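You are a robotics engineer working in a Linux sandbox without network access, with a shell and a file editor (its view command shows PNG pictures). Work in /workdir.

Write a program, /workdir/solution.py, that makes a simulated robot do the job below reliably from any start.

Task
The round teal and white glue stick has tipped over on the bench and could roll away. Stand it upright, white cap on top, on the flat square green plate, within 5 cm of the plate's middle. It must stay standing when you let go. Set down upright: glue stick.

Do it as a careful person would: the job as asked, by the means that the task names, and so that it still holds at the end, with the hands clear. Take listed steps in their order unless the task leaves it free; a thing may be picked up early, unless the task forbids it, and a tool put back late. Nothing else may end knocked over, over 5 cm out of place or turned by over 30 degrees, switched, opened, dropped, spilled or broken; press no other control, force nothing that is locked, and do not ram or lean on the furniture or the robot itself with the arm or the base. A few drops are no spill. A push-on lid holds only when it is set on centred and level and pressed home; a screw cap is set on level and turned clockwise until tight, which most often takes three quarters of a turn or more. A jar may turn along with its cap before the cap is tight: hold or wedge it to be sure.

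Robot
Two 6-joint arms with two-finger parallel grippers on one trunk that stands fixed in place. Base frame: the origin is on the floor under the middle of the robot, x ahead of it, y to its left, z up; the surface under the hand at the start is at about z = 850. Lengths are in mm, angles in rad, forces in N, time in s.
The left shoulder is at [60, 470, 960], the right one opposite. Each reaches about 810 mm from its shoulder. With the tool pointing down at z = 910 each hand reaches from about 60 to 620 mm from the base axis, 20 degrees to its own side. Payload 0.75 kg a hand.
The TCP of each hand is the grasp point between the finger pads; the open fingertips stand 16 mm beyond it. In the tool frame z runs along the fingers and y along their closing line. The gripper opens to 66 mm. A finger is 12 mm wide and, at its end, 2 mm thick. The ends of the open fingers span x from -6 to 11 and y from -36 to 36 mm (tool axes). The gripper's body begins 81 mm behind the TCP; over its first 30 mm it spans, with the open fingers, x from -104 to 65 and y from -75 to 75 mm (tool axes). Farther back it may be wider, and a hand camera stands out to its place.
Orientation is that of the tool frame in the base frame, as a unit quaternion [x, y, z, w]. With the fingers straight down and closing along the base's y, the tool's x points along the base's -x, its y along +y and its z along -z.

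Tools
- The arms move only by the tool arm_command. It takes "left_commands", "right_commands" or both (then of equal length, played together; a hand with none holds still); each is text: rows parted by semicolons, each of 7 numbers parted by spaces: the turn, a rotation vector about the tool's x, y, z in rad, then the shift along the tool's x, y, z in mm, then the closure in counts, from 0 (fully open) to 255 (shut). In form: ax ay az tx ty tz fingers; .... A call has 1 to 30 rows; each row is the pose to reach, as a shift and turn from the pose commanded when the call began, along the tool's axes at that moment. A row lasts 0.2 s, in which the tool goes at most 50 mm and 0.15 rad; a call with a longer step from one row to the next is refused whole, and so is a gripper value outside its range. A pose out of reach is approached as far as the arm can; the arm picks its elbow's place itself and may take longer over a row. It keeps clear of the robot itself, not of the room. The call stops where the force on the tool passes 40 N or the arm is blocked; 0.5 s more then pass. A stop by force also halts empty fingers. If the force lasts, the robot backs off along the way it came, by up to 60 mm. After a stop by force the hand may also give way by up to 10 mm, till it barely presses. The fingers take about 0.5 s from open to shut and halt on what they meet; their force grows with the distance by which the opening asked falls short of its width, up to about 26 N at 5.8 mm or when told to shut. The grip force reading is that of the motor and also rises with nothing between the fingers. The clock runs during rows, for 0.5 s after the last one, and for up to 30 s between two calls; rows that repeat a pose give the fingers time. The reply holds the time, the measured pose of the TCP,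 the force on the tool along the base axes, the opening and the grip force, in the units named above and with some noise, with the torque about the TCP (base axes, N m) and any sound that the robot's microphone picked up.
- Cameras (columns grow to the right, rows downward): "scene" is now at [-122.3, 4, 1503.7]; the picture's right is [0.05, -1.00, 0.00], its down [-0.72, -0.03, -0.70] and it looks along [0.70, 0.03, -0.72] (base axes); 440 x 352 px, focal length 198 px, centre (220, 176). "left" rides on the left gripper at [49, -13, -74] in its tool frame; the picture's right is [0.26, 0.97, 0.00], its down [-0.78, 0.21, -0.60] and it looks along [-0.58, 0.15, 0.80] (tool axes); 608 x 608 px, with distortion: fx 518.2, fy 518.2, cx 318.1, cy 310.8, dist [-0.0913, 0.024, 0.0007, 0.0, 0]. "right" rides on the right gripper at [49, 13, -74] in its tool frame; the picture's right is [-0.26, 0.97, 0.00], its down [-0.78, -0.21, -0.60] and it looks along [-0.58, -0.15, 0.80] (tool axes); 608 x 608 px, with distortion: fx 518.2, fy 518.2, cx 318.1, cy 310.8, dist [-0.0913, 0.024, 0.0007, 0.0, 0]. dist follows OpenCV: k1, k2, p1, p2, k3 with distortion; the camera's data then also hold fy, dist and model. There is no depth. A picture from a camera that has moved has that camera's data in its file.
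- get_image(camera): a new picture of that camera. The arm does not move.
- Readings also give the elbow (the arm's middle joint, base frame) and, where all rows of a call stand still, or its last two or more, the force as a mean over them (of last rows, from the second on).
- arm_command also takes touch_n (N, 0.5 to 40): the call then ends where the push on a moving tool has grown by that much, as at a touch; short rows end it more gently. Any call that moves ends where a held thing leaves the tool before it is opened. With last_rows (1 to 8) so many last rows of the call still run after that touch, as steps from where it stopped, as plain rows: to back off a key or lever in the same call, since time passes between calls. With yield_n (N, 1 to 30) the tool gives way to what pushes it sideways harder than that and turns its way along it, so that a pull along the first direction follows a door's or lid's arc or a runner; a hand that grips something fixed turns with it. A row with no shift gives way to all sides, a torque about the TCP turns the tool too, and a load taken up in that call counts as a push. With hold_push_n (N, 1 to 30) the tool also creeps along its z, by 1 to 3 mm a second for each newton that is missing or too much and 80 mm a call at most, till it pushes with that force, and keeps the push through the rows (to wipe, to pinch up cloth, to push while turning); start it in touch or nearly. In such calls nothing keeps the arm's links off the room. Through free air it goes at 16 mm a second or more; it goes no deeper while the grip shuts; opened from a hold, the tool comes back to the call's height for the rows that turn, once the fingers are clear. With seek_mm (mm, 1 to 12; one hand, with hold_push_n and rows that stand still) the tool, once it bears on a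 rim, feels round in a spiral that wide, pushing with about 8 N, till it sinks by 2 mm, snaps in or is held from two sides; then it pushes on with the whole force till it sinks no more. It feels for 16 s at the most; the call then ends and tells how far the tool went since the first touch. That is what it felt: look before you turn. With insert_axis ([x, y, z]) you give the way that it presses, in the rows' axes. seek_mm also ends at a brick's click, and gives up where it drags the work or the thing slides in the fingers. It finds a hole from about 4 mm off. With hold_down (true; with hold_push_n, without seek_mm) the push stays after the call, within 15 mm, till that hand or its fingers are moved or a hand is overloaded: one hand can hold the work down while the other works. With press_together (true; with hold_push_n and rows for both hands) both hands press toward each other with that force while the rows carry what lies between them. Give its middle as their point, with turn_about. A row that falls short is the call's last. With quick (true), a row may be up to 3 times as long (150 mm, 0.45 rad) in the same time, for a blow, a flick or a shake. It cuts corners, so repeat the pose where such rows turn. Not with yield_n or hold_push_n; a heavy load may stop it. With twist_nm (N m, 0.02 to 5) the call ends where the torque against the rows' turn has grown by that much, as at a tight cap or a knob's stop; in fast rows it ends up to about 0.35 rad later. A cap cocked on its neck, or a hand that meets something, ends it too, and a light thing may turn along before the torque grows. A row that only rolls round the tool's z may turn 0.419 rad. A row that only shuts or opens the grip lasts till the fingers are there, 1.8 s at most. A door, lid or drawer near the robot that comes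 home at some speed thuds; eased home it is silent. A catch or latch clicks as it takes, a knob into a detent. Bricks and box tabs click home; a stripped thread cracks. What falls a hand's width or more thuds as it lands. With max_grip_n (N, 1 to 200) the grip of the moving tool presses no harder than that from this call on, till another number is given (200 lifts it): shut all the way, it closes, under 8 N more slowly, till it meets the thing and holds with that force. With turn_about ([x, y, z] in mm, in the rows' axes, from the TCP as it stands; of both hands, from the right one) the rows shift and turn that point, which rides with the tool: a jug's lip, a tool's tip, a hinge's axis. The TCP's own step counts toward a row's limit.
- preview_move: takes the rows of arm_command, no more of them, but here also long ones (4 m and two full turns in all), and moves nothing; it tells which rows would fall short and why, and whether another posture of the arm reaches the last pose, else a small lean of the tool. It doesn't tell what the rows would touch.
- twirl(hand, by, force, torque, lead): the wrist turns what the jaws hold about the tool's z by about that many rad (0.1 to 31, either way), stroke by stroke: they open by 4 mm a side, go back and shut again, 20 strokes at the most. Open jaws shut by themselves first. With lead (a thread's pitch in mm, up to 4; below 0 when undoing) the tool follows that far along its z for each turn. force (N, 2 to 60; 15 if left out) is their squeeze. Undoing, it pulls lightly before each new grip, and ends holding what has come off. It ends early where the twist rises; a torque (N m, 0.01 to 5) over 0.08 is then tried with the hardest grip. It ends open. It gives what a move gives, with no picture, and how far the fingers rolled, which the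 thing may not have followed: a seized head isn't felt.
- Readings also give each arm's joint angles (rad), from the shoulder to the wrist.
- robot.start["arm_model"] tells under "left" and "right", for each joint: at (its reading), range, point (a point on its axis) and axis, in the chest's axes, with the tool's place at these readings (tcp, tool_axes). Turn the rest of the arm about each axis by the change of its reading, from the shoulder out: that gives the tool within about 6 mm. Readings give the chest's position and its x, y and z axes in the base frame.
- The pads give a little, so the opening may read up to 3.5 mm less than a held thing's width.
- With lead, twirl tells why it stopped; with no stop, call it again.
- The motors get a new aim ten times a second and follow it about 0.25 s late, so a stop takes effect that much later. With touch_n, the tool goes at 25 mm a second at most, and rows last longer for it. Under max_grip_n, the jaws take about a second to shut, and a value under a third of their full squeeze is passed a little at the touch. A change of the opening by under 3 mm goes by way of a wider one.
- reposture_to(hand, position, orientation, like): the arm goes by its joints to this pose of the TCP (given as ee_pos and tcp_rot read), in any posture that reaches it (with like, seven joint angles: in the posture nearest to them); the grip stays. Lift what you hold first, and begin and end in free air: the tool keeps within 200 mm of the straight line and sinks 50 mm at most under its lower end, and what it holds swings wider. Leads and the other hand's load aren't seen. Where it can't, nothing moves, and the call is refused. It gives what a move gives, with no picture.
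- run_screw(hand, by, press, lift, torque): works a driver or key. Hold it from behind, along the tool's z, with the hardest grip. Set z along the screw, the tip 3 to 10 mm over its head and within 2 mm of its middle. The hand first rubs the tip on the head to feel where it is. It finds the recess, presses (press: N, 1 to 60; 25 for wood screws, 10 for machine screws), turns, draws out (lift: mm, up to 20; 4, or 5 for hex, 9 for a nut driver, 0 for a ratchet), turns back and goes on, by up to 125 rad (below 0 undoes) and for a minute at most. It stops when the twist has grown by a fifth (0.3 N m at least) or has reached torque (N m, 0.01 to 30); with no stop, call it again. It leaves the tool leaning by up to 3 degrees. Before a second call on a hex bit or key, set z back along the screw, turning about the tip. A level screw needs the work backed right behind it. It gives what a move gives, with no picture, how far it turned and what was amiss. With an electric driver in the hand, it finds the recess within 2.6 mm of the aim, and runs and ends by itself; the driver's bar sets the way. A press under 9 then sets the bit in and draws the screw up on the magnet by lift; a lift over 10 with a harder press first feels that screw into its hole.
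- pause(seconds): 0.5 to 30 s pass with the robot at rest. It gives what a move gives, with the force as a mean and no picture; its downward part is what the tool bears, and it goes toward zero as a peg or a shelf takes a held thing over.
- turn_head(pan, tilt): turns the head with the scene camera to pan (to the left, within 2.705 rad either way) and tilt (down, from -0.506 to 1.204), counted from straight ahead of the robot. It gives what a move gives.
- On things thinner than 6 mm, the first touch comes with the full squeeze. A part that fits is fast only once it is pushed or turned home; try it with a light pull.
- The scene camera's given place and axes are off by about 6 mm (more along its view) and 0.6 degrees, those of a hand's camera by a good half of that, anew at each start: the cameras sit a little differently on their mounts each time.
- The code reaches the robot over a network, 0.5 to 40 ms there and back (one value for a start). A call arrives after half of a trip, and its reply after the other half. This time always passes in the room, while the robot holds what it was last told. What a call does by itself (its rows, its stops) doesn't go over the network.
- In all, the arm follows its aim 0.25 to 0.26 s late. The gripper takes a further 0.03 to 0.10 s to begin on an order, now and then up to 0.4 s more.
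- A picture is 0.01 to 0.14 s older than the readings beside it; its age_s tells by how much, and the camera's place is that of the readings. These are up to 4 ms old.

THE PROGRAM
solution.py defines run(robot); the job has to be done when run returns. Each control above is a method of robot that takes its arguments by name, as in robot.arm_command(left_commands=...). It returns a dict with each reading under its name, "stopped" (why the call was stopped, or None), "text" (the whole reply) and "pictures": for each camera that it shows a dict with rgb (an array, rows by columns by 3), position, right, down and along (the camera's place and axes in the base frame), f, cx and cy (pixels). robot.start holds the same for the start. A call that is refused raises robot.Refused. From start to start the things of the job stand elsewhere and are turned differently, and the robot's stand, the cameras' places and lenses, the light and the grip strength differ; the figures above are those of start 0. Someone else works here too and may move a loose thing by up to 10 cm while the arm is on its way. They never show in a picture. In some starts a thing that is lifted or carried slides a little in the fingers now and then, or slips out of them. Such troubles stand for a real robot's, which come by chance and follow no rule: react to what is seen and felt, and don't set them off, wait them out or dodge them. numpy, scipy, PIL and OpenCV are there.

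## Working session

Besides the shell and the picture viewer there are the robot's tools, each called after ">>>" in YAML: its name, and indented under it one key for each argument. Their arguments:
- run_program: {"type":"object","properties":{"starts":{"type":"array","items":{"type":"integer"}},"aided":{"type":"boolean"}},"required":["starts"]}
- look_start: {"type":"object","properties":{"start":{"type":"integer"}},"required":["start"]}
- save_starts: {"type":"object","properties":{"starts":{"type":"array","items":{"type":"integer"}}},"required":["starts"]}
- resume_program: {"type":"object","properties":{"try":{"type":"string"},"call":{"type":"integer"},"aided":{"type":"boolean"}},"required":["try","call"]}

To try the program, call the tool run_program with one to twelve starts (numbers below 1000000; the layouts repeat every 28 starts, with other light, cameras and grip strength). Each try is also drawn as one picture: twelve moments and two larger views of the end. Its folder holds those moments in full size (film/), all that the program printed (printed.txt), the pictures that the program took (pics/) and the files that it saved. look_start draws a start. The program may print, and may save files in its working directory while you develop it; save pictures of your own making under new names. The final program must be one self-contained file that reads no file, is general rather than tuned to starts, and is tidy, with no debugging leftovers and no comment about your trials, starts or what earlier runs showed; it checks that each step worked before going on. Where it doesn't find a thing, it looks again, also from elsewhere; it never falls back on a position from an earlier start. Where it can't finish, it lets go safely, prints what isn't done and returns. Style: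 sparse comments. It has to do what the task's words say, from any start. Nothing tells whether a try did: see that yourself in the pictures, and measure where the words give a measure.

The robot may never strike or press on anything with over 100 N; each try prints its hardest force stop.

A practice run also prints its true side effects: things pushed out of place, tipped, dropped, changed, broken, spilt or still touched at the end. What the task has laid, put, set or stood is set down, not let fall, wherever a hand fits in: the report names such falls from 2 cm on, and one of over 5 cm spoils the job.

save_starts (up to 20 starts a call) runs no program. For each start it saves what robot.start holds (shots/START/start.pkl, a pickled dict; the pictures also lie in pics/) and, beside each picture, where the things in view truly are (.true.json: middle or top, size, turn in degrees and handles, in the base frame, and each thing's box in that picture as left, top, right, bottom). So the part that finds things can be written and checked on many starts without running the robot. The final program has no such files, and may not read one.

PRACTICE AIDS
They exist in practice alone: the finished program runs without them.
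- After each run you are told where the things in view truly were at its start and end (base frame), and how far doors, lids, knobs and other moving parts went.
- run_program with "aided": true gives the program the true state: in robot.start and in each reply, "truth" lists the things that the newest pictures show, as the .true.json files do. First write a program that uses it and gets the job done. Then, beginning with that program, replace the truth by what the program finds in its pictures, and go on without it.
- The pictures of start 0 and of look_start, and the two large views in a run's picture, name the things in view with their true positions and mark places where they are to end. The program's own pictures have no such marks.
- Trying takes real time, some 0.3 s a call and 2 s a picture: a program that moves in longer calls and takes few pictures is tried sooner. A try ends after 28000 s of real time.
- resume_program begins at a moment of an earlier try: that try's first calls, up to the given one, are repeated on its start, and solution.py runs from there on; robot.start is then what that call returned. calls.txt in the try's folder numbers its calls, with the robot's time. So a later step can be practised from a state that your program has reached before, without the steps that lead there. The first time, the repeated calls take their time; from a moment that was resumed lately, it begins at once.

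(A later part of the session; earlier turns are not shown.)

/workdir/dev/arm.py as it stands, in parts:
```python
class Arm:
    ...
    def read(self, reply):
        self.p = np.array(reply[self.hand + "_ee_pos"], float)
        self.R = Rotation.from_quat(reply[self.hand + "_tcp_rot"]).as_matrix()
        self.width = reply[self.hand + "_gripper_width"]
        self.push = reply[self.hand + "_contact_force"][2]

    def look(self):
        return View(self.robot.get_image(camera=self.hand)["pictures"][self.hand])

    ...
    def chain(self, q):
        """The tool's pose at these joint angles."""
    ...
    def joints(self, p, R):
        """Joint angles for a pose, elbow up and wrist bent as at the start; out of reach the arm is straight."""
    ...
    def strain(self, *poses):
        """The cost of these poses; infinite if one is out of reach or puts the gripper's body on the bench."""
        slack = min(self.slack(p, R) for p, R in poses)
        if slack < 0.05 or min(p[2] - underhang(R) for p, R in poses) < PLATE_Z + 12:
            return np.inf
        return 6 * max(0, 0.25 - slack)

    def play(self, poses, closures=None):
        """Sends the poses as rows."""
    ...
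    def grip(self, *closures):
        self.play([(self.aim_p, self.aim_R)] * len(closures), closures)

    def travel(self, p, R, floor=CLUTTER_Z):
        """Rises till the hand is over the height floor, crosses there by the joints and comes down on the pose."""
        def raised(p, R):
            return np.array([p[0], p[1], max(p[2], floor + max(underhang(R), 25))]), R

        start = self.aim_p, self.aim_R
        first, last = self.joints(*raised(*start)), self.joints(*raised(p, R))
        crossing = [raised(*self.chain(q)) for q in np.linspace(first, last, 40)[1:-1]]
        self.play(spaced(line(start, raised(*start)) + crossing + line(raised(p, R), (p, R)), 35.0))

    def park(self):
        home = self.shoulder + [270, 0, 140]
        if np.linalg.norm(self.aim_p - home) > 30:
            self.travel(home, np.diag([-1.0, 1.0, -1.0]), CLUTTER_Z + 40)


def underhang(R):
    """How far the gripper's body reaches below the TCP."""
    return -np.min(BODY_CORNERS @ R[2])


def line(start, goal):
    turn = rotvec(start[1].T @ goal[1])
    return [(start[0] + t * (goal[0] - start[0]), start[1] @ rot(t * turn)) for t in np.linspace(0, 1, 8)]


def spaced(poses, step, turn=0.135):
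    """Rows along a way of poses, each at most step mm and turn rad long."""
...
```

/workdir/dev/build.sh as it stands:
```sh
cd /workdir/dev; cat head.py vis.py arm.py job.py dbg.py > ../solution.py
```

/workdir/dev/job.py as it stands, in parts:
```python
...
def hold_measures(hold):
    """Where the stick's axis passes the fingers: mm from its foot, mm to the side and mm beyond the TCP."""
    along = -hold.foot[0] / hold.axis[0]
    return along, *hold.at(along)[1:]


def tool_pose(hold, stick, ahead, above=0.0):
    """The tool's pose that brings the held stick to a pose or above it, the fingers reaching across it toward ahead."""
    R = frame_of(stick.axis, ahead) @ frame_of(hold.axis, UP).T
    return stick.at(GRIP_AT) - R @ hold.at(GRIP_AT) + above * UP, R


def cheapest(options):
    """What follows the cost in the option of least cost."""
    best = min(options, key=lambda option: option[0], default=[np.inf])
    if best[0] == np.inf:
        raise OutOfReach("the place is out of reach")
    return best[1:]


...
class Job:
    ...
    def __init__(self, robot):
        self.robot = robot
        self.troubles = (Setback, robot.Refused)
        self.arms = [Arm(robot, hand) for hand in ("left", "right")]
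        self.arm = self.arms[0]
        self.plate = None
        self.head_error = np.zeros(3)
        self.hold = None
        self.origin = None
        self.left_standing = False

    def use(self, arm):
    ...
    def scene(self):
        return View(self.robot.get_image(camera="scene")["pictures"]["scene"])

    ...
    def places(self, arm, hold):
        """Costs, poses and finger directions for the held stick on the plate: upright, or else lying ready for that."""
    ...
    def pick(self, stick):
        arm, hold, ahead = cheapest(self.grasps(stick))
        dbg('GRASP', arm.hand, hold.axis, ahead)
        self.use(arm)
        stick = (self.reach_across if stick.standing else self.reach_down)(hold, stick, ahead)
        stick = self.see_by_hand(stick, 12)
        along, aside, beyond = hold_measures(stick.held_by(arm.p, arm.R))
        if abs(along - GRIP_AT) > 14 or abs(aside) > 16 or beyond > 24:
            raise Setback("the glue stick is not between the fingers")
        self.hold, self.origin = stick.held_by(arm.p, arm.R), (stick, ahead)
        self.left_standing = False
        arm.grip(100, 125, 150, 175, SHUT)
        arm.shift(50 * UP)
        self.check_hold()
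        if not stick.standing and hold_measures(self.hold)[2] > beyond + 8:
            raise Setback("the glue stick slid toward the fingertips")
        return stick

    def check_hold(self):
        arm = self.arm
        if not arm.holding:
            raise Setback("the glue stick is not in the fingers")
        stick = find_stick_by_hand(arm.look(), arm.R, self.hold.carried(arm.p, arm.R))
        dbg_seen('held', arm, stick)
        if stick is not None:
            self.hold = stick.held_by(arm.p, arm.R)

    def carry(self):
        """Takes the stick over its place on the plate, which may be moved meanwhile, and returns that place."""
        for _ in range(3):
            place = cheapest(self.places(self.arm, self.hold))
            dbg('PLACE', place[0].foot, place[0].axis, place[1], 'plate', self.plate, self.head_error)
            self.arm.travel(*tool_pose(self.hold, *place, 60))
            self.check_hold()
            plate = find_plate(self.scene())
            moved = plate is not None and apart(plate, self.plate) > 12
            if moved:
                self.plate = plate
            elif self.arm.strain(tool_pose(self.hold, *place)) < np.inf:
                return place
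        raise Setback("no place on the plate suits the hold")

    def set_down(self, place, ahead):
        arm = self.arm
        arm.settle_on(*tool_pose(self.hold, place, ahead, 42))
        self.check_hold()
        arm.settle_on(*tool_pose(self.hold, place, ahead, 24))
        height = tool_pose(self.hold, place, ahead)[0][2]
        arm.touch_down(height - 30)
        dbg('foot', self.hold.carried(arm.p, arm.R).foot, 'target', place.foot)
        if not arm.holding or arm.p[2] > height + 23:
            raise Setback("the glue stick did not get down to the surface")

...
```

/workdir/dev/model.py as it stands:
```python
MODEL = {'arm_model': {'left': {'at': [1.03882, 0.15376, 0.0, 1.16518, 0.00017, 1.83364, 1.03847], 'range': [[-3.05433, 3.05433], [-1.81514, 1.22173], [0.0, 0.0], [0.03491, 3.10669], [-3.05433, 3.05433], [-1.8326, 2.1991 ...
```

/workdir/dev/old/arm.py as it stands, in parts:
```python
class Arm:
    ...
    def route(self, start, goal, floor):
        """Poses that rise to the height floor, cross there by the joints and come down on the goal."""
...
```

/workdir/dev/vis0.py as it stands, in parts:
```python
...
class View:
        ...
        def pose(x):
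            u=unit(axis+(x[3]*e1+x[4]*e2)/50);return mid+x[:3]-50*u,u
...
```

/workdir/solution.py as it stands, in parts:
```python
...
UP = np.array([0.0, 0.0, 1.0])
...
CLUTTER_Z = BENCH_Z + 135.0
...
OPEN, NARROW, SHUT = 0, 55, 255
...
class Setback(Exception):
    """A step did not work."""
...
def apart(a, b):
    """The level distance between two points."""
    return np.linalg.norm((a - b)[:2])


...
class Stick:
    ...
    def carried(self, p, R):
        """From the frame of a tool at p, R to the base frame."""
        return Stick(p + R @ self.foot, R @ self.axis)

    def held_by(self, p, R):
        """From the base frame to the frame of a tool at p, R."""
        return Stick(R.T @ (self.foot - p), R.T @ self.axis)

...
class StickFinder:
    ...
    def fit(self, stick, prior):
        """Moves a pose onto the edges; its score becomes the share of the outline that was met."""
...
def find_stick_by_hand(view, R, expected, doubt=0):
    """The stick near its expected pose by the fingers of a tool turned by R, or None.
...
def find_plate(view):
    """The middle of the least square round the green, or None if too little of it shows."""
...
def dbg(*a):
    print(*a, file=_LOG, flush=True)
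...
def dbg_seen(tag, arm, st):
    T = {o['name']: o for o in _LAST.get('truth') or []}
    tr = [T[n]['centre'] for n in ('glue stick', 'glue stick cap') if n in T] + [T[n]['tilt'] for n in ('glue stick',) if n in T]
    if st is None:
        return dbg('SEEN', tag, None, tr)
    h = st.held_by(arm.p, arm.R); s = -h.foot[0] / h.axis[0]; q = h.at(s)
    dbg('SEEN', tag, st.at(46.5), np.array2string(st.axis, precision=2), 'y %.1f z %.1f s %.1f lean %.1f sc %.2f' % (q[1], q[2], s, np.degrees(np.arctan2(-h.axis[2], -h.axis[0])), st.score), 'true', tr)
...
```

```bash
cd /workdir/runs; head -60 010_start101/log.txt | cut -c1-230; echo; cat 010_start101/calls.txt | head -32 | cut -c1-160; echo; for r in 013 014 016; do echo $r; cut -c1-200 ${r}_start101/log.txt | head -40; done
```

```text
   t 2.2 l [ 335.6  469.5 1095.5] err [ 5.5 -0.6 -4.6] [ 0.5  0.8 -0.1] F [13.8  0.1  6. ] w 66.0 q [ 0.01 -0.26  1.73 -0.01  1.69  0.  ]  []
   t 4.9 r [ 332.7 -467.9 1097.1] err [ 2.6  2.  -3. ] [0.8 1.  0.3] F [13.9 -0.2  9.3] w 66.2 q [-0.   -0.27  1.73  0.01  1.7  -0.01]  []
survey [ 478.5 -111.8  852. ] [(array([533.1, 240. , 862.5]), array([-0.5,  0.9,  0. ]), np.float64(0.86)), (array([533.4, 238.4, 862.5]), array([-0.5,  0.9,  0. ]), np.float64(0.85))]
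   t 10.6 l [ 531.6  243.2 1032.7] err [-1.5  3.2 -4.8] [ 1.4  0.3 -0.1] F [-17.3   7.2  -6.7] w 66.0 q [0.35 0.35 1.24 0.27 1.24 2.39]  []
SEEN top [532.6 223.  854.3] [-0.51  0.86  0.01] y 9.8 z 195.5 s -13.8 lean 24.4 sc 0.93 true []
GRASP left [-0.9  0.  -0.4] [ 0.  0. -1.]
   t 12.7 l [531.2 233.  926.3] err [2.4 3.5 2.3] [ 0.8 -0.2  0.2] F [ 3.6 -1.3  6. ] w 66.0 q [0.38 0.42 1.49 0.3  0.91 2.33]  []
SEEN hover [528.3 218.1 854.9] [-0.5   0.87  0.02] y 11.2 z 78.3 s 26.3 lean 24.8 sc 0.95 true []
   t 14.7 l [524.1 224.3 890.6] err [2.  3.1 1.3] [ 1.  -0.2  0.3] F [ 2.5 -1.6  6.2] w 52.0 q [0.39 0.46 1.55 0.34 0.82 2.29]  []
SEEN by12 [527.2 216.3 855.7] [-0.5   0.87  0.02] y 1.4 z 38.2 s 39.7 lean 24.7 sc 0.87 true []
   t 16.0 l [523.8 223.2 876. ] err [2.3 3.5 0.9] [ 0.9 -0.3  0.1] F [ 2.8 -1.1  6.3] w 52.0 q [0.39 0.48 1.57 0.36 0.78 2.27]  []
   t 16.7 l [523.7 222.8 873.4] err [2.2 3.1 0.8] [ 0.9 -0.3  0.1] F [ 2.6 -0.8  6.3] w 52.0 q [0.4  0.49 1.57 0.36 0.78 2.26]  []
   t 17.5 l [523.8 222.6 870.4] err [2.3 2.9 0.3] [ 0.9 -0.3  0. ] F [ 4.  -1.4  5.8] w 52.0 q [0.4  0.5  1.57 0.37 0.77 2.25]  []
   t 18.2 l [523.1 222.9 867.2] err [ 1.6  3.2 -0.4] [ 0.9 -0.3  0. ] F [ 3.6 -0.8  6.8] w 52.0 q [0.4  0.5  1.58 0.37 0.76 2.25]  []
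   t 18.9 l [522.9 222.9 865.3] err [1.4 3.2 0.2] [ 0.9 -0.3  0. ] F [ 2.7 -0.6  7.6] w 51.9 q [0.4  0.5  1.58 0.37 0.75 2.25]  []
   t 19.7 l [523.1 223.  865.2] err [1.6 3.3 2.6] [ 0.9 -0.4  0.1] F [-2.8  1.8  8.8] w 52.0 q [0.4  0.5  1.58 0.37 0.75 2.25]  []
   t 20.4 l [523.7 222.9 865. ] err [2.2 3.2 4.9] [ 0.6 -0.5  0.2] F [-1.4  1.1 12.1] w 51.7 q [0.39 0.5  1.58 0.38 0.75 2.25]  []
   t 21.1 l [523.9 222.9 864.9] err [2.4 3.2 7.3] [ 0.6 -0.6  0.3] F [-0.5  1.7 16.2] w 51.4 q [0.39 0.5  1.58 0.38 0.74 2.25]  []
TOUCH 2 4.7 11.1/6.3 8.5/6.3 5.5/5.8 2.3/6.8 0.4/7.6 0.3/8.8 0.1/12.1 0.0/16.2
   t 21.9 l [523.9 222.9 864.8] err [2.4 3.2 2.5] [ 0.6 -0.6  0.3] F [-1.2  1.8 10.4] w 51.4 q [0.39 0.5  1.58 0.38 0.74 2.24]  []
   t 22.6 l [523.8 222.9 864.9] err [2.3 3.2 1.6] [ 0.6 -0.6  0.3] F [-6.2  4.2  8.6] w 51.8 q [0.39 0.5  1.58 0.38 0.74 2.24]  []
SEEN by12 [526.3 215.3 856.1] [-0.49  0.87  0.02] y 1.6 z 9.6 s 50.4 lean 25.5 sc 0.80 true []
   t 25.3 l [525.  223.6 864.7] err [3.5 3.9 1.4] [ 0.7 -0.8  0.1] F [ 4.3 -0.7  7. ] w 23.4 q [0.39 0.5  1.58 0.38 0.74 2.24]  []
   t 26.7 l [517.8 224.3 888.3] err [ -3.7   4.6 -25. ] [1.8 2.2 0.1] F [-0.6  0.4 -9.3] w 23.4 q [0.4  0.47 1.54 0.33 0.87 2.31]  []
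SEEN held [523.1 219.  879.5] [-0.51  0.86  0.05] y -2.1 z 9.2 s 50.3 lean 25.1 sc 0.71 true []
PLACE [ 474.5 -123.1  852. ] [0. 0. 1.] [ 0.8 -0.6  0. ] plate [ 478.5 -111.8  852. ] [ -4.  -11.3  -0. ]
   t 32.3 l [507.7 -59.3 987.2] err [38.8 57.3 20.9] [-7.4 14.  15.2] F [ 13.  -20.2  -1.4] w 0.1 q [ 0.99  0.74  0.99 -0.76  0.63  1.2 ] stopped in row 24 (left hand): the held thing left the tool; the commanded  []
SETBACK the left arm was stopped (stopped in row 24 (left hand): the held thing left the tool; the commanded pose is now the measured one)
   t 34.3 l [508.2 -55.9 985.6] err [ 0.5  3.4 -1.6] [0.3 0.6 0.6] F [ 6.1 -7.8 -2.8] w 65.8 q [ 0.98  0.74  0.99 -0.74  0.65  1.19]  []
   t 36.0 l [ 473.5  -37.5 1012.3] err [ 2.9  3.1 -2.7] [0.  0.4 0.3] F [ 13.2 -20.2  -0.6] w 65.8 q [ 1.02  0.57  1.19 -0.81  0.64  1.28]  []
   t 40.4 l [ 331.6  475.3 1100.6] err [1.5 5.2 0.5] [-1.9 -0.1  0.5] F [12.5  0.   6.7] w 65.8 q [-0.04 -0.28  1.74  0.03  1.69 -0.04]  []
survey [ 476.7 -111.8  852. ] [(array([737.9, -78.4, 862.5]), array([1., 0., 0.]), np.float64(0.83)), (array([740.4, -76. , 862.5]), array([1., 0., 0.]), np.float64(0.83))]
   t 45.4 r [ 632.7 -139.4 1031. ] err [-1.6 -1.1 -6.5] [-0.2  1.3  0.3] F [-27.9 -11.4  -7.4] w 66.2 q [0.37 0.76 0.7  0.59 1.1  1.47]  []
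SEEN top [734.6 -90.4 859.8] [ 1.    0.05 -0.03] y -180.7 z 101.1 s -176.1 lean -40.2 sc 0.95 true []
SETBACK the place is out of reach
   t 46.6 r [ 633.7 -138.6 1030.8] err [-0.6 -0.3 -6.7] [0.  1.  0.1] F [-27.8 -11.   -6.4] w 66.2 q [0.37 0.76 0.7  0.59 1.1  1.47]  []
   t 48.4 r [ 622.5 -166.1 1044.8] err [  4.    5.1 -26.9] [-0.1  2.4 -0. ] F [31.2 11.5  5. ] w 66.2 q [0.33 0.67 0.82 0.62 1.12 1.43]  []
   t 51.7 r [ 333.4 -467.5 1093.2] err [ 3.3  2.4 -6.9] [1.3 1.1 0.1] F [12.8  0.   5.4] w 66.2 q [-0.01 -0.27  1.74  0.02  1.68 -0.01]  []
survey [ 476.8 -111.7  852. ] [(array([737.9, -78.4, 862.5]), array([1., 0., 0.]), np.float64(0.83)), (array([739.8, -75.9, 862.5]), array([1., 0., 0.]), np.float64(0.83))]
   t 56.8 r [ 631.8 -139.1 1030.1] err [-2.5 -0.8 -7.4] [-0.5  1.4  0.7] F [-28.1 -12.   -7. ] w 66.2 q [0.37 0.76 0.7  0.59 1.11 1.46]  []
SEEN top [734.6 -90.4 859.7] [ 1.    0.05 -0.03] y -177.5 z 102.4 s -174.5 lean -39.4 sc 0.96 true []
SETBACK the place is out of reach
   t 58.1 r [ 634.9 -137.5 1031.8] err [ 0.6  0.8 -5.7] [ 0.5  0.8 -0. ] F [9.8 2.7 6.8] w 66.2 q [0.37 0.77 0.69 0.6  1.09 1.47]  []
   t 59.8 r [ 622.6 -166.6 1044.6] err [  4.3   4.8 -26.8] [-0.2  2.4  0.1] F [30.5 12.4  4.5] w 66.2 q [0.33 0.67 0.81 0.62 1.12 1.43]  []
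   t 63.0 r [ 338.5 -468.7 1093. ] err [ 8.4  1.2 -7.1] [1.1 1.  0.1] F [14.3  1.6  6.6] w 66.2 q [-0.01 -0.25  1.73  0.02  1.68 -0.01]  []
survey [ 476.6 -111.9  852. ] [(array([737.9, -75.4, 862.5]), array([1., 0., 0.]), np.float64(0.83)), (array([737. , -76.3, 862.5]), array([1., 0., 0.]), np.float64(0.83))]
   t 68.2 r [ 632.1 -137.1 1031.1] err [-2.4 -1.5 -6.4] [-0.3  1.4  0.2] F [-28.9 -11.1  -7.1] w 66.2 q [0.38 0.77 0.69 0.59 1.11 1.48]  []
SEEN top [735.2 -90.3 859.4] [ 1.    0.04 -0.03] y -185.2 z 98.7 s -182.4 lean -40.1 sc 0.95 true []
SETBACK the place is out of reach
   t 69.4 r [ 632.9 -136.6 1031.3] err [-1.6 -1.  -6.2] [-0.1  1.3  0.1] F [-26.6 -11.6  -5.7] w 66.2 q [0.38 0.77 0.69 0.59 1.11 1.48]  []
   t 71.3 r [ 623.3 -163.2 1043.7] err [  4.3   5.3 -28.2] [-0.3  2.8  0. ] F [31.8 12.2  5.6] w 66.2 q [0.34 0.69 0.79 0.61 1.13 1.45]  []
   t 74.5 r [ 335.4 -467.  1093.9] err [ 5.3  2.9 -6.2] [ 1.1  1.1 -0.1] F [12.8  1.1  6.3] w 66.2 q [-0.   -0.26  1.74  0.02  1.69  0.  ]  []
survey [ 475.  -111.3  852. ] [(array([740. , -76.5, 862.5]), array([1., 0., 0.]), np.float64(0.83)), (array([737.9, -78.4, 862.5]), array([1., 0., 0.]), np.float64(0.83))]
   t 79.8 r [ 632.6 -135.6 1030.8] err [-3.8  0.9 -6.7] [-0.3  1.2  0.4] F [-22.6  -8.9  -4.6] w 66.2 q [0.39 0.65 0.94 0.63 0.85 1.68]  []
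SEEN top [735.2 -92.5 858.2] [ 1.    0.04 -0.03] y -435.7 z -62.8 s -468.2 lean -67.7 sc 0.94 true []
SETBACK the place is out of reach
   t 81.1 r [ 633.2 -135.1 1031.2] err [-3.2  1.4 -6.3] [-0.2  1.2  0.3] F [-23.2 -10.3  -3.7] w 66.2 q [0.39 0.65 0.94 0.63 0.85 1.68]  []
   t 82.8 r [ 618.5 -163.8 1043.2] err [  3.4   5.5 -25.4] [-0.4  2.5  0.2] F [24.9 10.3  3.4] w 66.2 q [0.35 0.55 1.07 0.66 0.87 1.64]  []
   t 86.2 r [ 334.8 -468.2 1092.5] err [ 4.7  1.7 -7.6] [1.3 0.9 0. ] F [12.2  0.6  5.6] w 66.2 q [-0.01 -0.26  1.74  0.02  1.68 -0.01]  []
survey [ 476.7 -111.9  852. ] [(array([739.1, -75.7, 862.5]), array([1., 0., 0.]), np.float64(0.84)), (array([740.8, -76.5, 862.5]), array([1., 0., 0.]), np.float64(0.83))]

1 2.2 s arm_command
2 4.9 s arm_command
3 6.0 s turn_head
4 6.0 s get_image
5 10.6 s arm_command
6 10.6 s get_image
7 12.7 s arm_command
8 12.7 s get_image
9 14.7 s arm_command
10 14.7 s get_image
11 16.0 s arm_command
12 16.7 s arm_command
13 17.5 s arm_command
14 18.2 s arm_command
15 18.9 s arm_command
16 19.7 s arm_command
17 20.4 s arm_command
18 21.1 s arm_command
19 21.9 s arm_command
20 22.6 s arm_command
21 22.6 s get_image
22 25.3 s arm_command
23 26.7 s arm_command
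24 26.7 s get_image
25 32.3 s arm_command
26 34.3 s arm_command
27 36.0 s arm_command
28 40.4 s arm_command
29 41.4 s turn_head
30 41.4 s get_image
31 45.4 s arm_command
32 45.4 s get_image

013
   t 32.5 l [ 473. -119.  958.] err [ 2.2  1.5 -8.1] [ 1.1 -0.1  0.4] F [ 1.6 -3.6  4.1] w 23.4 q [ 1.07  0.84  0.97 -1.07  0.49  1.21]  []
014
   t 27.9 l [522.6 220.2 983.7] err [  0.7   1.7 -26.3] [ 2.1  2.  -0.1] F [ 0.7  0.8 -8.2] w 23.3 q [0.41 0.39 1.33 0.27 1.14 2.4 ]  []
SEEN held [528.  214.6 962.4] [-0.48  0.86 -0.19] y -2.3 z 22.7 s 45.6 lean 11.0 sc 0.83 true [[524.0, 218.0, 969.0], [505.0, 248.0, 962.0], 102]
   t 29.4 l [ 534.9  189.3 1004.4] err [-2.5  2.2 -5.6] [1.3 0.7 0.3] F [-16.7   9.9  -5.1] w 23.3 q [0.5  0.41 1.23 0.09 1.1  2.22]  []
SEEN held [543.6 184.7 984. ] [-0.18  0.98 -0.13] y -2.2 z 22.7 s 45.7 lean 10.8 sc 0.84 true [[539.0, 189.0, 989.0], [531.0, 224.0, 983.0], 99]
   t 31.1 l [ 547.2  153.3 1003. ] err [-1.6  3.5 -7. ] [1.2 0.8 0.4] F [-17.   12.8  -4.4] w 23.3 q [ 0.59  0.48  1.15 -0.06  1.04  2.  ]  []
SEEN held [558.7 148.9 983.8] [0.12 0.99 0.03] y -2.3 z 22.8 s 45.8 lean 10.5 sc 0.82 true [[554.0, 155.0, 987.0], [557.0, 191.0, 987.0], 91]
   t 32.6 l [ 552.4  109.2 1001.5] err [-1.7  2.7 -8.5] [1.3 0.6 0.5] F [-16.4  13.8  -3.9] w 23.3 q [ 0.69  0.54  1.1  -0.22  0.95  1.81]  []
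SEEN held [566.  104.1 984.4] [0.37 0.9  0.24] y -2.5 z 22.4 s 46.1 lean 10.6 sc 0.80 true [[563.0, 112.0, 986.0], [575.0, 145.0, 993.0], 79]
   t 34.3 l [551.2  60.6 999.3] err [ -0.3   2.9 -10.7] [1.4 0.9 0.6] F [-15.9  16.8  -4.4] w 23.3 q [ 0.78  0.61  1.04 -0.37  0.87  1.61]  []
SEEN held [566.3  54.5 983.6] [0.53 0.7  0.48] y -2.1 z 22.6 s 46.0 lean 10.8 sc 0.82 true [[564.0, 63.0, 985.0], [583.0, 90.0, 1000.0], 65]
   t 36.0 l [538.7   8.  999. ] err [ -0.5   3.5 -11. ] [1.4 0.4 0.4] F [-15.   18.9  -2.3] w 23.3 q [ 0.87  0.66  1.01 -0.54  0.76  1.42]  []
SEEN held [554.7  -0.4 985.3] [0.57 0.44 0.69] y -2.4 z 22.5 s 46.4 lean 10.7 sc 0.85 true [[554.0, 10.0, 986.0], [576.0, 28.0, 1010.0], 49]
   t 37.6 l [ 514.8  -47.3 1000.8] err [ -1.    4.  -13.6] [1.5 0.7 0.6] F [-14.6  21.3  -1.6] w 23.3 q [ 0.96  0.72  0.96 -0.69  0.68  1.23]  []
SEEN held [530.8 -58.1 989.3] [0.48 0.15 0.86] y -2.9 z 22.3 s 46.0 lean 10.9 sc 0.85 true [[532.0, -48.0, 990.0], [551.0, -40.0, 1020.0], 34]
   t 39.2 l [ 481.3 -103.1  996.6] err [  0.6   4.5 -15.1] [1.4 0.7 0.5] F [-12.2  21.9  -0.4] w 23.3 q [ 1.05  0.78  0.93 -0.86  0.57  1.07]  []
SEEN held [ 496.6 -116.3  986.5] [ 0.28 -0.11  0.96] y -2.9 z 22.5 s 46.3 lean 11.0 sc 0.83 true [[500.0, -105.0, 987.0], [512.0, -108.0, 1021.0], 20]
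   t 40.6 l [ 473.6 -117.6  957.4] err [ 2.8  2.9 -8.7] [ 0.9 -0.1  0.5] F [ 1.4 -2.4  4.7] w 23.3 q [ 1.07  0.84  0.98 -1.08  0.49  1.23]  []
SEEN held [ 489.  -131.3  948.1] [ 0.2  -0.15  0.97] y -2.7 z 22.5 s 46.1 lean 11.1 sc 0.85 true [[493.0, -119.0, 949.0], [503.0, -123.0, 984.0], 16]
SEEN held [ 488.7 -131.1  946.3] [ 0.2  -0.15  0.97] y -2.7 z 22.6 s 47.9 lean 10.9 sc 0.86 true [[493.0, -119.0, 947.0], [502.0, -123.0, 982.0], 16]
SEEN held [ 488.7 -131.3  945.1] [ 0.2  -0.15  0.97] y -2.9 z 23.1 s 49.0 lean 10.9 sc 0.86 true [[493.0, -119.0, 946.0], [502.0, -123.0, 981.0], 16]
SEEN held [ 488.4 -131.3  944. ] [ 0.2  -0.16  0.97] y -3.0 z 23.1 s 50.0 lean 10.8 sc 0.82 true [[493.0, -119.0, 945.0], [502.0, -123.0, 980.0], 16]
SEEN held [ 488.1 -131.   943.2] [ 0.2  -0.16  0.97] y -3.0 z 22.9 s 51.0 lean 10.7 sc 0.83 true [[493.0, -119.0, 944.0], [502.0, -123.0, 979.0], 16]
016
grip 33.0
   t 27.8 l [518.4 223.7 903.5] err [ -2.8   4.  -25.7] [1.8 2.2 0.1] F [ 0.2  0.4 -9.6] w 23.3 q [0.4  0.45 1.51 0.32 0.91 2.33]  []
SEEN held [524.  218.2 894.8] [-0.51  0.86  0.05] y -2.4 z 9.1 s 50.7 lean 25.0 sc 0.72 true [[521.0, 223.0, 901.0], [501.0, 253.0, 903.0], 88]
grip 32.3
   t 29.4 l [518.8 222.8 919.3] err [ -2.4   3.1 -25.9] [ 1.8  2.2 -0.1] F [ 0.   1.  -8.7] w 23.3 q [0.4  0.43 1.49 0.31 0.95 2.34]  []
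SEEN held [524.  217.5 910.7] [-0.51  0.86  0.05] y -2.1 z 9.0 s 50.3 lean 25.1 sc 0.78 true [[521.0, 222.0, 917.0], [501.0, 252.0, 919.0], 88]
grip 33.0
   t 31.5 l [520.2 222.2 936.5] err [ -1.    2.5 -24.7] [2.1 2.  0.1] F [ 4.3 -2.1 -8.3] w 23.3 q [0.4  0.42 1.45 0.29 1.   2.37]  []
SEEN held [525.5 216.8 917.3] [-0.5   0.84 -0.21] y -2.4 z 20.6 s 46.2 lean 9.9 sc 0.81 true [[522.0, 221.0, 924.0], [502.0, 250.0, 916.0], 103]
grip 33.1
   t 33.1 l [520.1 221.9 950.3] err [ -1.1   2.2 -26.9] [2.3 2.2 0.1] F [  0.5   0.9 -10.9] w 23.3 q [0.4  0.41 1.42 0.28 1.04 2.38]  []
SEEN held [525.3 216.5 931. ] [-0.5   0.84 -0.2 ] y -2.3 z 20.6 s 46.2 lean 9.8 sc 0.80 true [[522.0, 220.0, 938.0], [502.0, 249.0, 930.0], 103]
grip 32.6
   t 34.7 l [521.1 221.1 966.1] err [ -0.1   1.4 -27.1] [ 2.2  2.1 -0. ] F [ 1.2 -0.4 -8.8] w 23.3 q [0.4  0.4  1.38 0.28 1.09 2.4 ]  []
SEEN held [526.1 215.6 947. ] [-0.5   0.84 -0.2 ] y -2.1 z 20.4 s 46.2 lean 10.0 sc 0.81 true [[523.0, 219.0, 954.0], [503.0, 249.0, 946.0], 103]
grip 33.0
   t 36.3 l [520.9 220.4 982.7] err [ -0.3   0.7 -26.5] [ 2.1  2.2 -0.1] F [ 0.2  1.3 -8.7] w 23.3 q [0.4  0.39 1.33 0.27 1.14 2.41]  []
SEEN held [526.2 215.2 963.5] [-0.49  0.85 -0.2 ] y -2.6 z 20.5 s 46.1 lean 10.0 sc 0.79 true [[523.0, 218.0, 971.0], [503.0, 248.0, 962.0], 103]
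```

```bash
cd /workdir/runs; for s in 102 103 104 105 106 107 108 109 110 111 112; do echo $s; grep -E "SEEN (by12|held)" 010_start$s/log.txt | sed -e 's/true.*//' | cut -c1-140; done
```

```text
102
SEEN by12 [474.4 221.9 857.2] [-0.54  0.84 -0.02] y -3.3 z 38.5 s 35.1 lean 25.3 sc 0.80 
SEEN by12 [474.9 222.8 857.6] [-0.54  0.84 -0.02] y 0.8 z 11.4 s 48.3 lean 25.2 sc 0.70 
SEEN held [467.7 225.5 884.4] [-0.54  0.84  0.01] y 2.4 z 11.8 s 48.6 lean 24.5 sc 0.53 
SEEN held [ 438.6 -161.7  967.3] [-0.    0.01  1.  ] y 2.0 z 10.6 s 50.3 lean 24.5 sc 0.87 
SEEN held [ 437.  -163.9  939.6] [-0.01  0.    1.  ] y 2.0 z 10.7 s 49.9 lean 24.5 sc 0.81 
103
SEEN by12 [526.  221.1 871.3] [-0.57  0.82 -0.03] y -4.1 z 38.4 s 32.1 lean 25.2 sc 0.88 
SEEN by12 [526.7 223.4 871.4] [-0.58  0.82 -0.03] y -0.4 z -1.3 s 52.1 lean 25.2 sc 0.88 
SEEN held [518.6 226.1 897.2] [-0.57  0.82 -0.  ] y 0.4 z -1.5 s 51.4 lean 24.6 sc 0.71 
SEEN held [ 448.6 -179.6  959.8] [0.   0.02 1.  ] y 0.1 z -1.7 s 54.4 lean 25.1 sc 0.83 
SEEN held [ 447.  -178.   939.4] [ 0. -0.  1.] y -0.1 z -1.7 s 54.0 lean 25.2 sc 0.82 
104
SEEN by12 [521.  271.9 853.3] [-0.51  0.86  0.02] y 0.1 z 39.7 s 40.9 lean 25.2 sc 0.77 
SEEN by12 [521.7 271.3 853.9] [-0.51  0.86  0.02] y -1.3 z 10.8 s 49.5 lean 25.2 sc 0.69 
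SEEN held [515.3 271.8 878.1] [-0.51  0.86  0.05] y -0.3 z 10.9 s 49.2 lean 24.9 sc 0.57 
SEEN held [ 436.4 -143.9  942.2] [-0.02 -0.    1.  ] y -0.8 z 11.3 s 57.1 lean 26.0 sc 0.83 
SEEN held [ 433.4 -145.4  938.6] [-0.   -0.01  1.  ] y -0.7 z 11.2 s 56.8 lean 26.0 sc 0.83 
105
SEEN by12 [427.1 275.1 870. ] [-0.61  0.79 -0.04] y -7.0 z 36.8 s 32.1 lean 25.6 sc 0.84 
SEEN by12 [428.6 278.2 869.9] [-0.61  0.79 -0.04] y -2.5 z 2.0 s 51.9 lean 25.2 sc 0.70 
SEEN held [420.7 280.2 902.9] [-0.61  0.79 -0.02] y -1.2 z 2.0 s 51.7 lean 23.8 sc 0.41 
SEEN held [ 337.  -134.2  964.8] [0.01 0.01 1.  ] y -1.9 z -0.6 s 53.6 lean 23.1 sc 0.77 
SEEN held [ 335.  -135.7  940.5] [-0.  0.  1.] y -1.4 z -0.5 s 53.2 lean 23.0 sc 0.73 
106
SEEN by12 [423.6 324.  861.8] [-0.54  0.84  0.02] y 1.6 z 39.0 s 38.6 lean 25.3 sc 0.75 
SEEN by12 [423.5 323.2 862.3] [-0.54  0.84  0.02] y -0.2 z 2.1 s 52.4 lean 25.1 sc 0.72 
SEEN held [419.3 326.4 896. ] [-0.51  0.86  0.05] y -2.7 z 2.0 s 53.1 lean 24.9 sc 0.48 
SEEN held [389.4 -98.3 965.8] [-0.    0.01  1.  ] y -2.8 z 0.8 s 54.6 lean 24.7 sc 0.82 
SEEN held [386.7 -99.6 938.8] [-0. -0.  1.] y -2.9 z 1.0 s 54.3 lean 24.6 sc 0.84 
107
SEEN by12 [473.1 266.5 853.8] [-0.56  0.83  0.03] y -3.0 z 41.8 s 39.8 lean 25.1 sc 0.89 
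SEEN by12 [474.5 265.8 853.8] [-0.56  0.83  0.03] y 0.3 z 11.6 s 50.3 lean 25.3 sc 0.88 
SEEN held [468.7 267.7 884.7] [-0.55  0.84  0.06] y 1.0 z 10.7 s 49.7 lean 25.0 sc 0.71 
SEEN held [ 430.1 -127.6  961.9] [-0.    0.01  1.  ] y 0.5 z 9.9 s 51.3 lean 24.9 sc 0.74 
SEEN held [ 429.2 -130.7  940.9] [-0. -0.  1.] y 0.6 z 10.1 s 51.2 lean 25.0 sc 0.74 
108
SEEN by12 [475.8 269.  865.4] [-0.56  0.83 -0.02] y -1.4 z 37.9 s 33.8 lean 25.6 sc 0.80 
SEEN by12 [475.7 269.9 865.7] [-0.56  0.83 -0.02] y 1.0 z 2.0 s 52.6 lean 25.3 sc 0.64 
SEEN held [470.6 274.  893.5] [-0.57  0.82  0.01] y 0.7 z 2.3 s 52.9 lean 24.8 sc 0.46 
SEEN held [ 403.1 -107.1  963.1] [ 0. -0.  1.] y 0.5 z 5.3 s 55.2 lean 24.0 sc 0.80 
SEEN held [ 400.4 -104.3  939.8] [-0. -0.  1.] y 0.4 z 5.2 s 55.5 lean 23.9 sc 0.77 
109
SEEN by12 [521.6 269.8 850.3] [-0.46  0.89  0.04] y 5.7 z 37.5 s 44.2 lean 25.1 sc 0.72 
SEEN by12 [521.  267.7 851.3] [-0.45  0.89  0.04] y 1.7 z 12.8 s 50.1 lean 24.9 sc 0.71 
SEEN held [518.1 270.  877.1] [-0.45  0.89  0.06] y -2.3 z 11.5 s 51.8 lean 23.7 sc 0.56 
SEEN held [ 467.1 -129.1  948.4] [ 0.01 -0.03  1.  ] y -2.4 z 8.8 s 53.0 lean 23.0 sc 0.83 
SEEN held [ 466.1 -132.6  940.8] [-0. -0.  1.] y -2.7 z 9.0 s 53.0 lean 23.0 sc 0.82 
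110
SEEN by12 [473.3 266.7 857.5] [-0.46  0.89  0.  ] y 1.7 z 40.6 s 38.2 lean 25.1 sc 0.75 
SEEN by12 [473.8 266.7 857.8] [-0.46  0.89  0.  ] y -0.3 z 9.2 s 50.1 lean 25.1 sc 0.67 
SEEN held [464.3 266.  887.7] [-0.46  0.89  0.02] y 3.2 z 9.3 s 50.3 lean 24.8 sc 0.53 
SEEN held [ 377.8 -172.9  946.1] [-0.01 -0.02  1.  ] y 3.2 z 8.9 s 51.4 lean 24.8 sc 0.81 
SEEN held [ 373.9 -176.2  939.9] [0. 0. 1.] y 3.0 z 8.6 s 51.6 lean 24.9 sc 0.79 
111
SEEN by12 [521.8 323.2 859.2] [-0.55  0.83  0.02] y -4.3 z 34.4 s 43.4 lean 24.3 sc 0.88 
SEEN by12 [524.1 323.1 860.6] [-0.55  0.83  0.02] y -0.6 z 5.1 s 53.6 lean 25.5 sc 0.79 
SEEN held [517.3 323.9 888.2] [-0.56  0.83  0.04] y -0.8 z 4.6 s 53.6 lean 25.0 sc 0.66 
SEEN held [433.8 -99.4 945.1] [-0.   -0.01  1.  ] y -0.4 z 8.6 s 53.4 lean 25.3 sc 0.75 
SEEN held [ 431.9 -101.3  939.6] [-0.01 -0.01  1.  ] y -0.4 z 8.4 s 53.0 lean 25.3 sc 0.75 
112
SEEN by12 [469.7 314.7 852.6] [-0.57  0.82  0.04] y 0.1 z 39.0 s 40.5 lean 25.4 sc 0.81 
SEEN by12 [471.3 314.1 853.2] [-0.57  0.82  0.04] y -1.7 z 11.6 s 51.0 lean 24.8 sc 0.67 
SEEN held [460.2 311.9 886.9] [-0.56  0.83  0.05] y 3.4 z 10.9 s 50.0 lean 23.8 sc 0.46 
SEEN held [ 424.2 -124.   962.1] [0. 0. 1.] y 3.2 z 10.2 s 51.5 lean 23.5 sc 0.62 
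SEEN held [ 423.7 -125.7  942.1] [-0.   -0.01  1.  ] y 3.4 z 10.1 s 51.5 lean 23.3 sc 0.66 
```

```bash
cd /workdir/dev; cp job.py old/job_v2.py; cp arm.py old/arm_v2.py
python - <<'E'
import re
a=open('arm.py').read()
old=a[a.index('    def travel('):a.index('    def park(')]
new='''    def route(self, p, R, floor=CLUTTER_Z):
        """Rows that rise till the hand is over the height floor, cross there by the joints and come down on the pose."""
        def raised(p, R):
            return np.array([p[0], p[1], max(p[2], floor + max(underhang(R), 25))]), R

        start = self.aim_p, self.aim_R
        first, last = self.joints(*raised(*start)), self.joints(*raised(p, R))
        crossing = [raised(*self.chain(q)) for q in np.linspace(first, last, 40)[1:-1]]
        return spaced(line(start, raised(*start)) + crossing + line(raised(p, R), (p, R)), 35.0)

    def travel(self, p, R, floor=CLUTTER_Z):
        self.play(self.route(p, R, floor))

'''
a=a.replace(old,new); open('arm.py','w').write(a)

j=open('job.py').read()
old=j[j.index("        self.hold, self.origin = stick.held_by(arm.p, arm.R), (stick, ahead)"):j.index('    def set_down(')]
new='''        self.hold, self.origin = stick.held_by(arm.p, arm.R), (stick, ahead)
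        self.first_depth = beyond
        self.left_standing = False
        arm.grip(100, 125, 150, 175, SHUT)
        self.carry_along(spaced(line((arm.aim_p, arm.aim_R), (arm.aim_p + 50 * UP, arm.aim_R)), 15.0))
        return stick

    def check_hold(self):
        arm = self.arm
        if not arm.holding:
            raise Setback("the glue stick is not in the fingers")
        stick = find_stick_by_hand(arm.look(), arm.R, self.hold.carried(arm.p, arm.R))
        dbg_seen('held', arm, stick)
        if stick is not None:
            self.hold = stick.held_by(arm.p, arm.R)

    def carry_along(self, rows):
        """Plays the rows in short legs, looking at the hold after each. False if it changed, so that they no longer fit."""
        planned = self.hold
        for first in range(0, len(rows), 4):
            self.arm.play(rows[first:first + 4])
            self.check_hold()
            stick, source = self.hold.carried(self.arm.p, self.arm.R), self.origin[0]
            loose = hold_measures(self.hold)[2] > self.first_depth + 7
            if loose and not source.standing and apart(stick.middle, source.middle) < 60:
                raise Setback("the glue stick slid toward the fingertips")
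            if self.hold.axis @ planned.axis < 0.99 or np.linalg.norm(self.hold.middle - planned.middle) > 15:
                return False
        return True

    def carry(self):
        """Takes the stick over its place on the plate, which may be moved meanwhile, and returns that place."""
        for _ in range(6):
            place = cheapest(self.places(self.arm, self.hold))
            dbg('PLACE', place[0].foot, place[0].axis, place[1], 'plate', self.plate, self.head_error)
            if not self.carry_along(self.arm.route(*tool_pose(self.hold, *place, 60))):
                continue
            plate = find_plate(self.scene())
            if plate is not None and apart(plate, self.plate) > 12:
                self.plate = plate
            elif self.arm.strain(tool_pose(self.hold, *place)) < np.inf:
                return place
        raise Setback("no place on the plate suits the hold")

'''
j=j.replace(old,new)
j=j.replace("        self.origin = None\n","        self.origin = None\n        self.first_depth = 0.0\n")
open('job.py','w').write(j)
E
cat > exp5.py <<'E'

class _R(_Spy):
    @property
    def start(s):
        d = dict(MODEL); d.update(s._r.start); return d
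def run(robot):
    Job(_R(robot)).run()
E
sh build.sh; cat model.py exp5.py >> ../solution.py; python -c "
exec(open('model.py').read()); print(MODEL.keys())"
```

```text
dict_keys(['arm_model', 'chest position'])
```

>>> resume_program:
  try: "010_start101"
  call: 2

```text
start 101: the program ran to its end; ended at 63 s after 58 calls; force stops 0; side effects: none; picture: runs/018_start101/film.png
truly, at the start (base frame, mm): glue stick middle [524.0, 220.0, 863.0], turned 33.0 degrees; smooth build plate middle [470.0, -126.0, 851.0], turned -88.0 degrees; funnel middle [377.0, 138.0, 912.0], turned -89.0 degrees
truly, at the end (base frame, mm): glue stick middle [478.0, -110.0, 898.0], turned -45.0 degrees; smooth build plate middle [470.0, -126.0, 851.0], turned -88.0 degrees; funnel middle [377.0, 138.0, 912.0], turned -89.0 degrees; resin gear middle [645.0, 470.0, 867.0], turned -90.0 degrees; glue stick cap middle [478.0, -110.0, 935.0], turned -45.0 degrees; resin bracket middle [645.0, 290.0, 870.0], turned -114.0 degrees; steel drip tray middle [685.0, 380.0, 860.0], turned -90.0 degrees
truly, parts that move: top drawer unit drawer slides from 0 (shut) to 375 (open) mm: 0 at the start, 0 to 0 on the way, 0 at the end; second drawer unit drawer slides from 0 (shut) to 375 (open) mm: 0 at the start, 0 to 0 on the way, 0 at the end
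Done: the glue stick stands in the middle of the green plate.
```

```bash
cd /workdir/runs; sed -e 's/ q \[.*\] / /' 018_start101/log.txt | cut -c1-170 | tail -62
```

```text
survey [ 478.  -111.3  852. ] [(array([534.8, 237.4, 862.5]), array([-0.5,  0.9,  0. ]), np.float64(0.87)), (array([533.9, 239.4, 862.5]), array([-0.5,  0.9,  0. ]), np.f
   t 10.6 l [ 530.9  242.4 1041.9] err [-3.9  5.   4.4] [ 1.1 -0.4 -0.2] F [-17.2   7.9  -5.9] w 66.0  []
SEEN top [533.1 223.4 854.2] [-0.51  0.86  0.01] y 9.3 z 206.5 s -20.9 lean 24.8 sc 0.95 true []
GRASP left [-0.9  0.  -0.4] [ 0.  0. -1.]
   t 12.8 l [531.1 234.5 934.9] err [ 1.9  4.6 11.1] [ 0.5 -1.4  0.1] F [ 1.9 -0.2  6.1] w 66.0  []
SEEN hover [528.5 218.8 855.1] [-0.5   0.87  0.02] y 12.7 z 88.2 s 21.7 lean 26.1 sc 0.95 true []
   t 15.1 l [524.1 225.6 891. ] err [ 1.2  4.9 10.2] [ 0.3 -1.5  0.2] F [1.3 0.  5.4] w 52.0  []
SEEN by12 [526.7 216.4 855.4] [-0.5   0.87  0.02] y 2.4 z 39.1 s 40.0 lean 25.0 sc 0.83 true []
   t 16.4 l [524.2 222.6 875.9] err [ 2.4  4.6 10.1] [ 0.4 -1.3  0.2] F [ 3.  -0.2  5.3] w 52.0  []
   t 17.2 l [523.9 222.1 873.4] err [ 2.1  4.1 10.1] [ 0.4 -1.3  0.3] F [ 2.7 -0.2  7.2] w 52.0  []
   t 17.9 l [524.  221.8 870.1] err [2.2 3.8 9.3] [ 0.4 -1.3  0.1] F [ 3.1 -0.4  6.2] w 52.0  []
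   t 18.8 l [523.8 221.7 866.5] err [2.  3.7 8.2] [ 0.3 -1.2  0.2] F [ 4.4 -1.1  5.6] w 52.0  []
   t 19.5 l [523.8 222.  865.7] err [2.  4.  9.9] [ 0.4 -1.3  0.1] F [3.2 0.  8.4] w 52.1  []
   t 20.2 l [524.  221.9 865.6] err [ 2.2  3.9 12.3] [ 0.2 -1.4  0.3] F [-0.1  0.7 10. ] w 51.7  []
   t 21.0 l [524.3 221.8 865.5] err [ 2.5  3.8 14.7] [ 0.2 -1.5  0.3] F [-1.   1.7 13.6] w 51.5  []
TOUCH 3 6.5 10.4/5.3 7.9/7.2 4.6/6.2 1.0/5.6 0.2/8.4 0.1/10.0 0.0/13.6
   t 21.7 l [524.2 221.8 865.5] err [2.4 3.8 8.2] [ 0.2 -1.5  0.3] F [-3.2  1.5  6.9] w 52.0  []
   t 22.4 l [524.1 221.8 865.6] err [2.3 3.8 7.3] [ 0.2 -1.5  0.3] F [-2.2  1.   5. ] w 52.1  []
SEEN by12 [526.3 215.1 856.3] [-0.49  0.87  0.02] y 1.4 z 10.1 s 49.3 lean 24.9 sc 0.81 true []
   t 24.6 l [523.1 222.1 864.8] err [1.3 4.1 6.5] [ 0.6 -1.2  0.2] F [-1.3  1.8  4. ] w 23.3  []
   t 25.9 l [516.3 223.6 891.8] err [ -5.5   5.6 -16.5] [ 1.5  1.5 -0.1] F [  0.6   0.  -10. ] w 23.3  []
SEEN held [521.6 218.1 883.1] [-0.48  0.87  0.06] y -2.3 z 9.0 s 50.7 lean 24.6 sc 0.76 true []
PLACE [ 473.2 -121.3  852. ] [0. 0. 1.] [ 0.8 -0.6  0. ] plate [ 478.  -111.3  852. ] [ -4.9 -10.1  -0. ]
   t 27.8 l [523.4 212.8 999.9] err [ -3.8   4.1 -10.1] [1.4 1.2 0.2] F [-3.8  2.5 -5.9] w 23.5  []
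SEEN held [529.4 207.4 987.9] [-0.42  0.91  0.04] y -2.6 z 12.9 s 49.3 lean 22.6 sc 0.77 true []
   t 29.6 l [ 541.2  170.5 1013.6] err [-3.9  5.1  3.6] [ 0.7 -0.1  0.6] F [-16.9  10.5  -4.3] w 23.4  []
SEEN held [ 549.2  165.6 1000.4] [-0.08  0.99  0.15] y -2.3 z 15.3 s 48.3 lean 21.4 sc 0.85 true []
   t 31.4 l [ 549.9  116.2 1012.6] err [-3.6  5.3  2.6] [0.8 0.  0.7] F [-16.2  13.1  -4. ] w 23.4  []
SEEN held [ 559.3  110.7 1000.8] [0.22 0.89 0.39] y -2.6 z 15.0 s 48.5 lean 21.3 sc 0.71 true []
   t 33.3 l [ 544.4   51.5 1010.9] err [-3.3  5.7  0.9] [ 0.9 -0.2  0.7] F [-16.   16.5  -2.7] w 23.4  []
SEEN held [ 554.2   44.7 1000.4] [0.38 0.64 0.67] y -2.8 z 14.7 s 48.8 lean 21.4 sc 0.82 true []
   t 35.4 l [ 521.8  -21.8 1012.1] err [-1.6  5.  -1.9] [ 1.2 -0.3  0.5] F [-13.6  19.   -2.3] w 23.4  []
SEEN held [ 531.4  -30.6 1000.3] [0.34 0.31 0.89] y -2.7 z 15.3 s 50.9 lean 21.3 sc 0.77 true []
   t 37.2 l [ 476.7  -97.8 1008.3] err [-1.1  4.1 -4.5] [ 1.  -0.2  0.8] F [-9.8 19.1 -0.3] w 23.4  []
SEEN held [ 486.6 -107.6  997.6] [0.1  0.   0.99] y -2.8 z 15.5 s 50.5 lean 21.3 sc 0.81 true []
   t 38.6 l [ 469.6 -110.7  970.4] err [1.8 4.  4. ] [ 0.6 -1.1  0.7] F [ 1.2 -2.5  5.2] w 23.4  []
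SEEN held [ 479.6 -120.5  959.5] [ 0.03 -0.03  1.  ] y -2.6 z 15.3 s 51.2 lean 21.3 sc 0.80 true []
   t 40.3 l [ 463.3 -110.8  949.8] err [2.1 4.2 3.1] [ 0.5 -1.1  0.5] F [ 0.8 -2.9  3.6] w 23.4  []
SEEN held [ 473.1 -121.1  940. ] [0. 0. 1.] y -2.7 z 15.0 s 50.9 lean 21.3 sc 0.82 true []
   t 42.0 l [ 463.  -111.5  932.4] err [1.8 3.8 3.2] [ 0.4 -1.   0.2] F [ 0.9 -3.2  4.3] w 23.4  []
   t 42.7 l [ 462.9 -111.9  929.2] err [1.7 3.4 2.5] [ 0.5 -1.1  0.1] F [ 1.5 -2.5  3.6] w 23.4  []
   t 43.4 l [ 463.1 -111.9  926.6] err [1.9 3.4 2.4] [ 0.5 -1.1  0.1] F [ 0.4 -0.6  4.1] w 23.4  []
   t 44.2 l [ 463.1 -112.   924.6] err [1.9 3.3 2.9] [ 0.5 -1.1  0.1] F [ 0.5 -1.7  4.7] w 23.4  []
   t 44.9 l [ 463.1 -111.9  922.8] err [1.9 3.4 3.6] [ 0.5 -1.1  0.1] F [-0.1 -1.3  4.1] w 23.4  []
   t 45.6 l [ 463.  -112.1  919.7] err [1.8 3.2 3. ] [ 0.5 -1.1  0.1] F [ 0.5 -0.6  4.5] w 23.4  []
   t 46.4 l [ 462.8 -111.5  916.7] err [1.6 3.8 2.5] [ 0.6 -1.  -0. ] F [-1.4  4.6  4.2] w 23.4  []
   t 47.1 l [ 462.5 -111.1  910.3] err [ 1.3  4.2 -1.4] [ 1.2 -0.7  0. ] F [-5.3 10.7  4.4] w 23.4  []
   t 47.8 l [ 462.5 -111.6  910.8] err [1.3 3.7 1.6] [ 0.9 -0.9  0.1] F [-1.2  4.8  6.1] w 23.4  []
   t 48.6 l [ 462.5 -111.8  910.1] err [1.3 3.5 3.4] [ 0.6 -1.   0. ] F [ 0.9 -0.3  4.4] w 23.4  []
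   t 49.3 l [ 462.5 -111.9  907.8] err [1.3 3.4 3.6] [ 0.7 -1.   0.1] F [-0.3  0.1  4.9] w 23.4  []
   t 50.0 l [ 462.6 -112.1  907.7] err [1.4 3.2 6. ] [ 0.7 -1.2 -0. ] F [0.  2.2 6.6] w 23.4  []
   t 50.8 l [ 462.7 -112.4  907.6] err [1.5 2.9 8.4] [ 0.6 -1.4 -0.1] F [-2.4  6.   7.9] w 23.4  []
TOUCH 5 9.8 24.8/4.3 21.6/3.6 19.0/4.1 17.0/4.7 15.2/4.1 12.1/4.5 9.1/4.2 2.7/4.4 3.2/6.1 2.5/4.4 0.2/4.9 0.1/6.6 0.0/7.9
   t 51.5 l [ 462.2 -112.7  907.7] err [ 1.   2.6 -1.3] [ 1.5 -1.5 -0.2] F [-0.2  2.7  1.9] w 23.4  []
foot [ 472.3 -122.   851.3] target [ 473.2 -121.3  852. ]
   t 54.4 l [ 461.7 -112.2  905.5] err [ 0.5  3.1 -3.5] [ 0.9 -1.1 -0. ] F [ 3.3 -4.9  1. ] w 65.7  []
   t 56.4 l [413.6 -76.  909. ] err [  1.7   4.2 -23.9] [2.7 0.1 0. ] F [  9.5 -17.   -7.6] w 65.7  []
SEEN by15 [ 470.1 -125.3  897.7] [-0.05 -0.03  1.  ] y -6.9 z 81.8 s 25.0 lean 24.7 sc 0.97 true []
   t 62.0 l [ 332.3  472.3 1101. ] err [2.2 2.2 0.9] [ 0.5 -0.5  0.1] F [12.8 -0.7  6. ] w 65.7  []
survey [ 476.5 -113.3  852. ] [(array([484.3, -96.6, 901. ]), array([0., 0., 1.]), np.float64(0.82)), (array([486.9, -95.3, 901. ]), array([0., 0., 1.]), np.float64(0.79)
upright [ 7.7 16.6  0. ] 0.8155913276672362
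```

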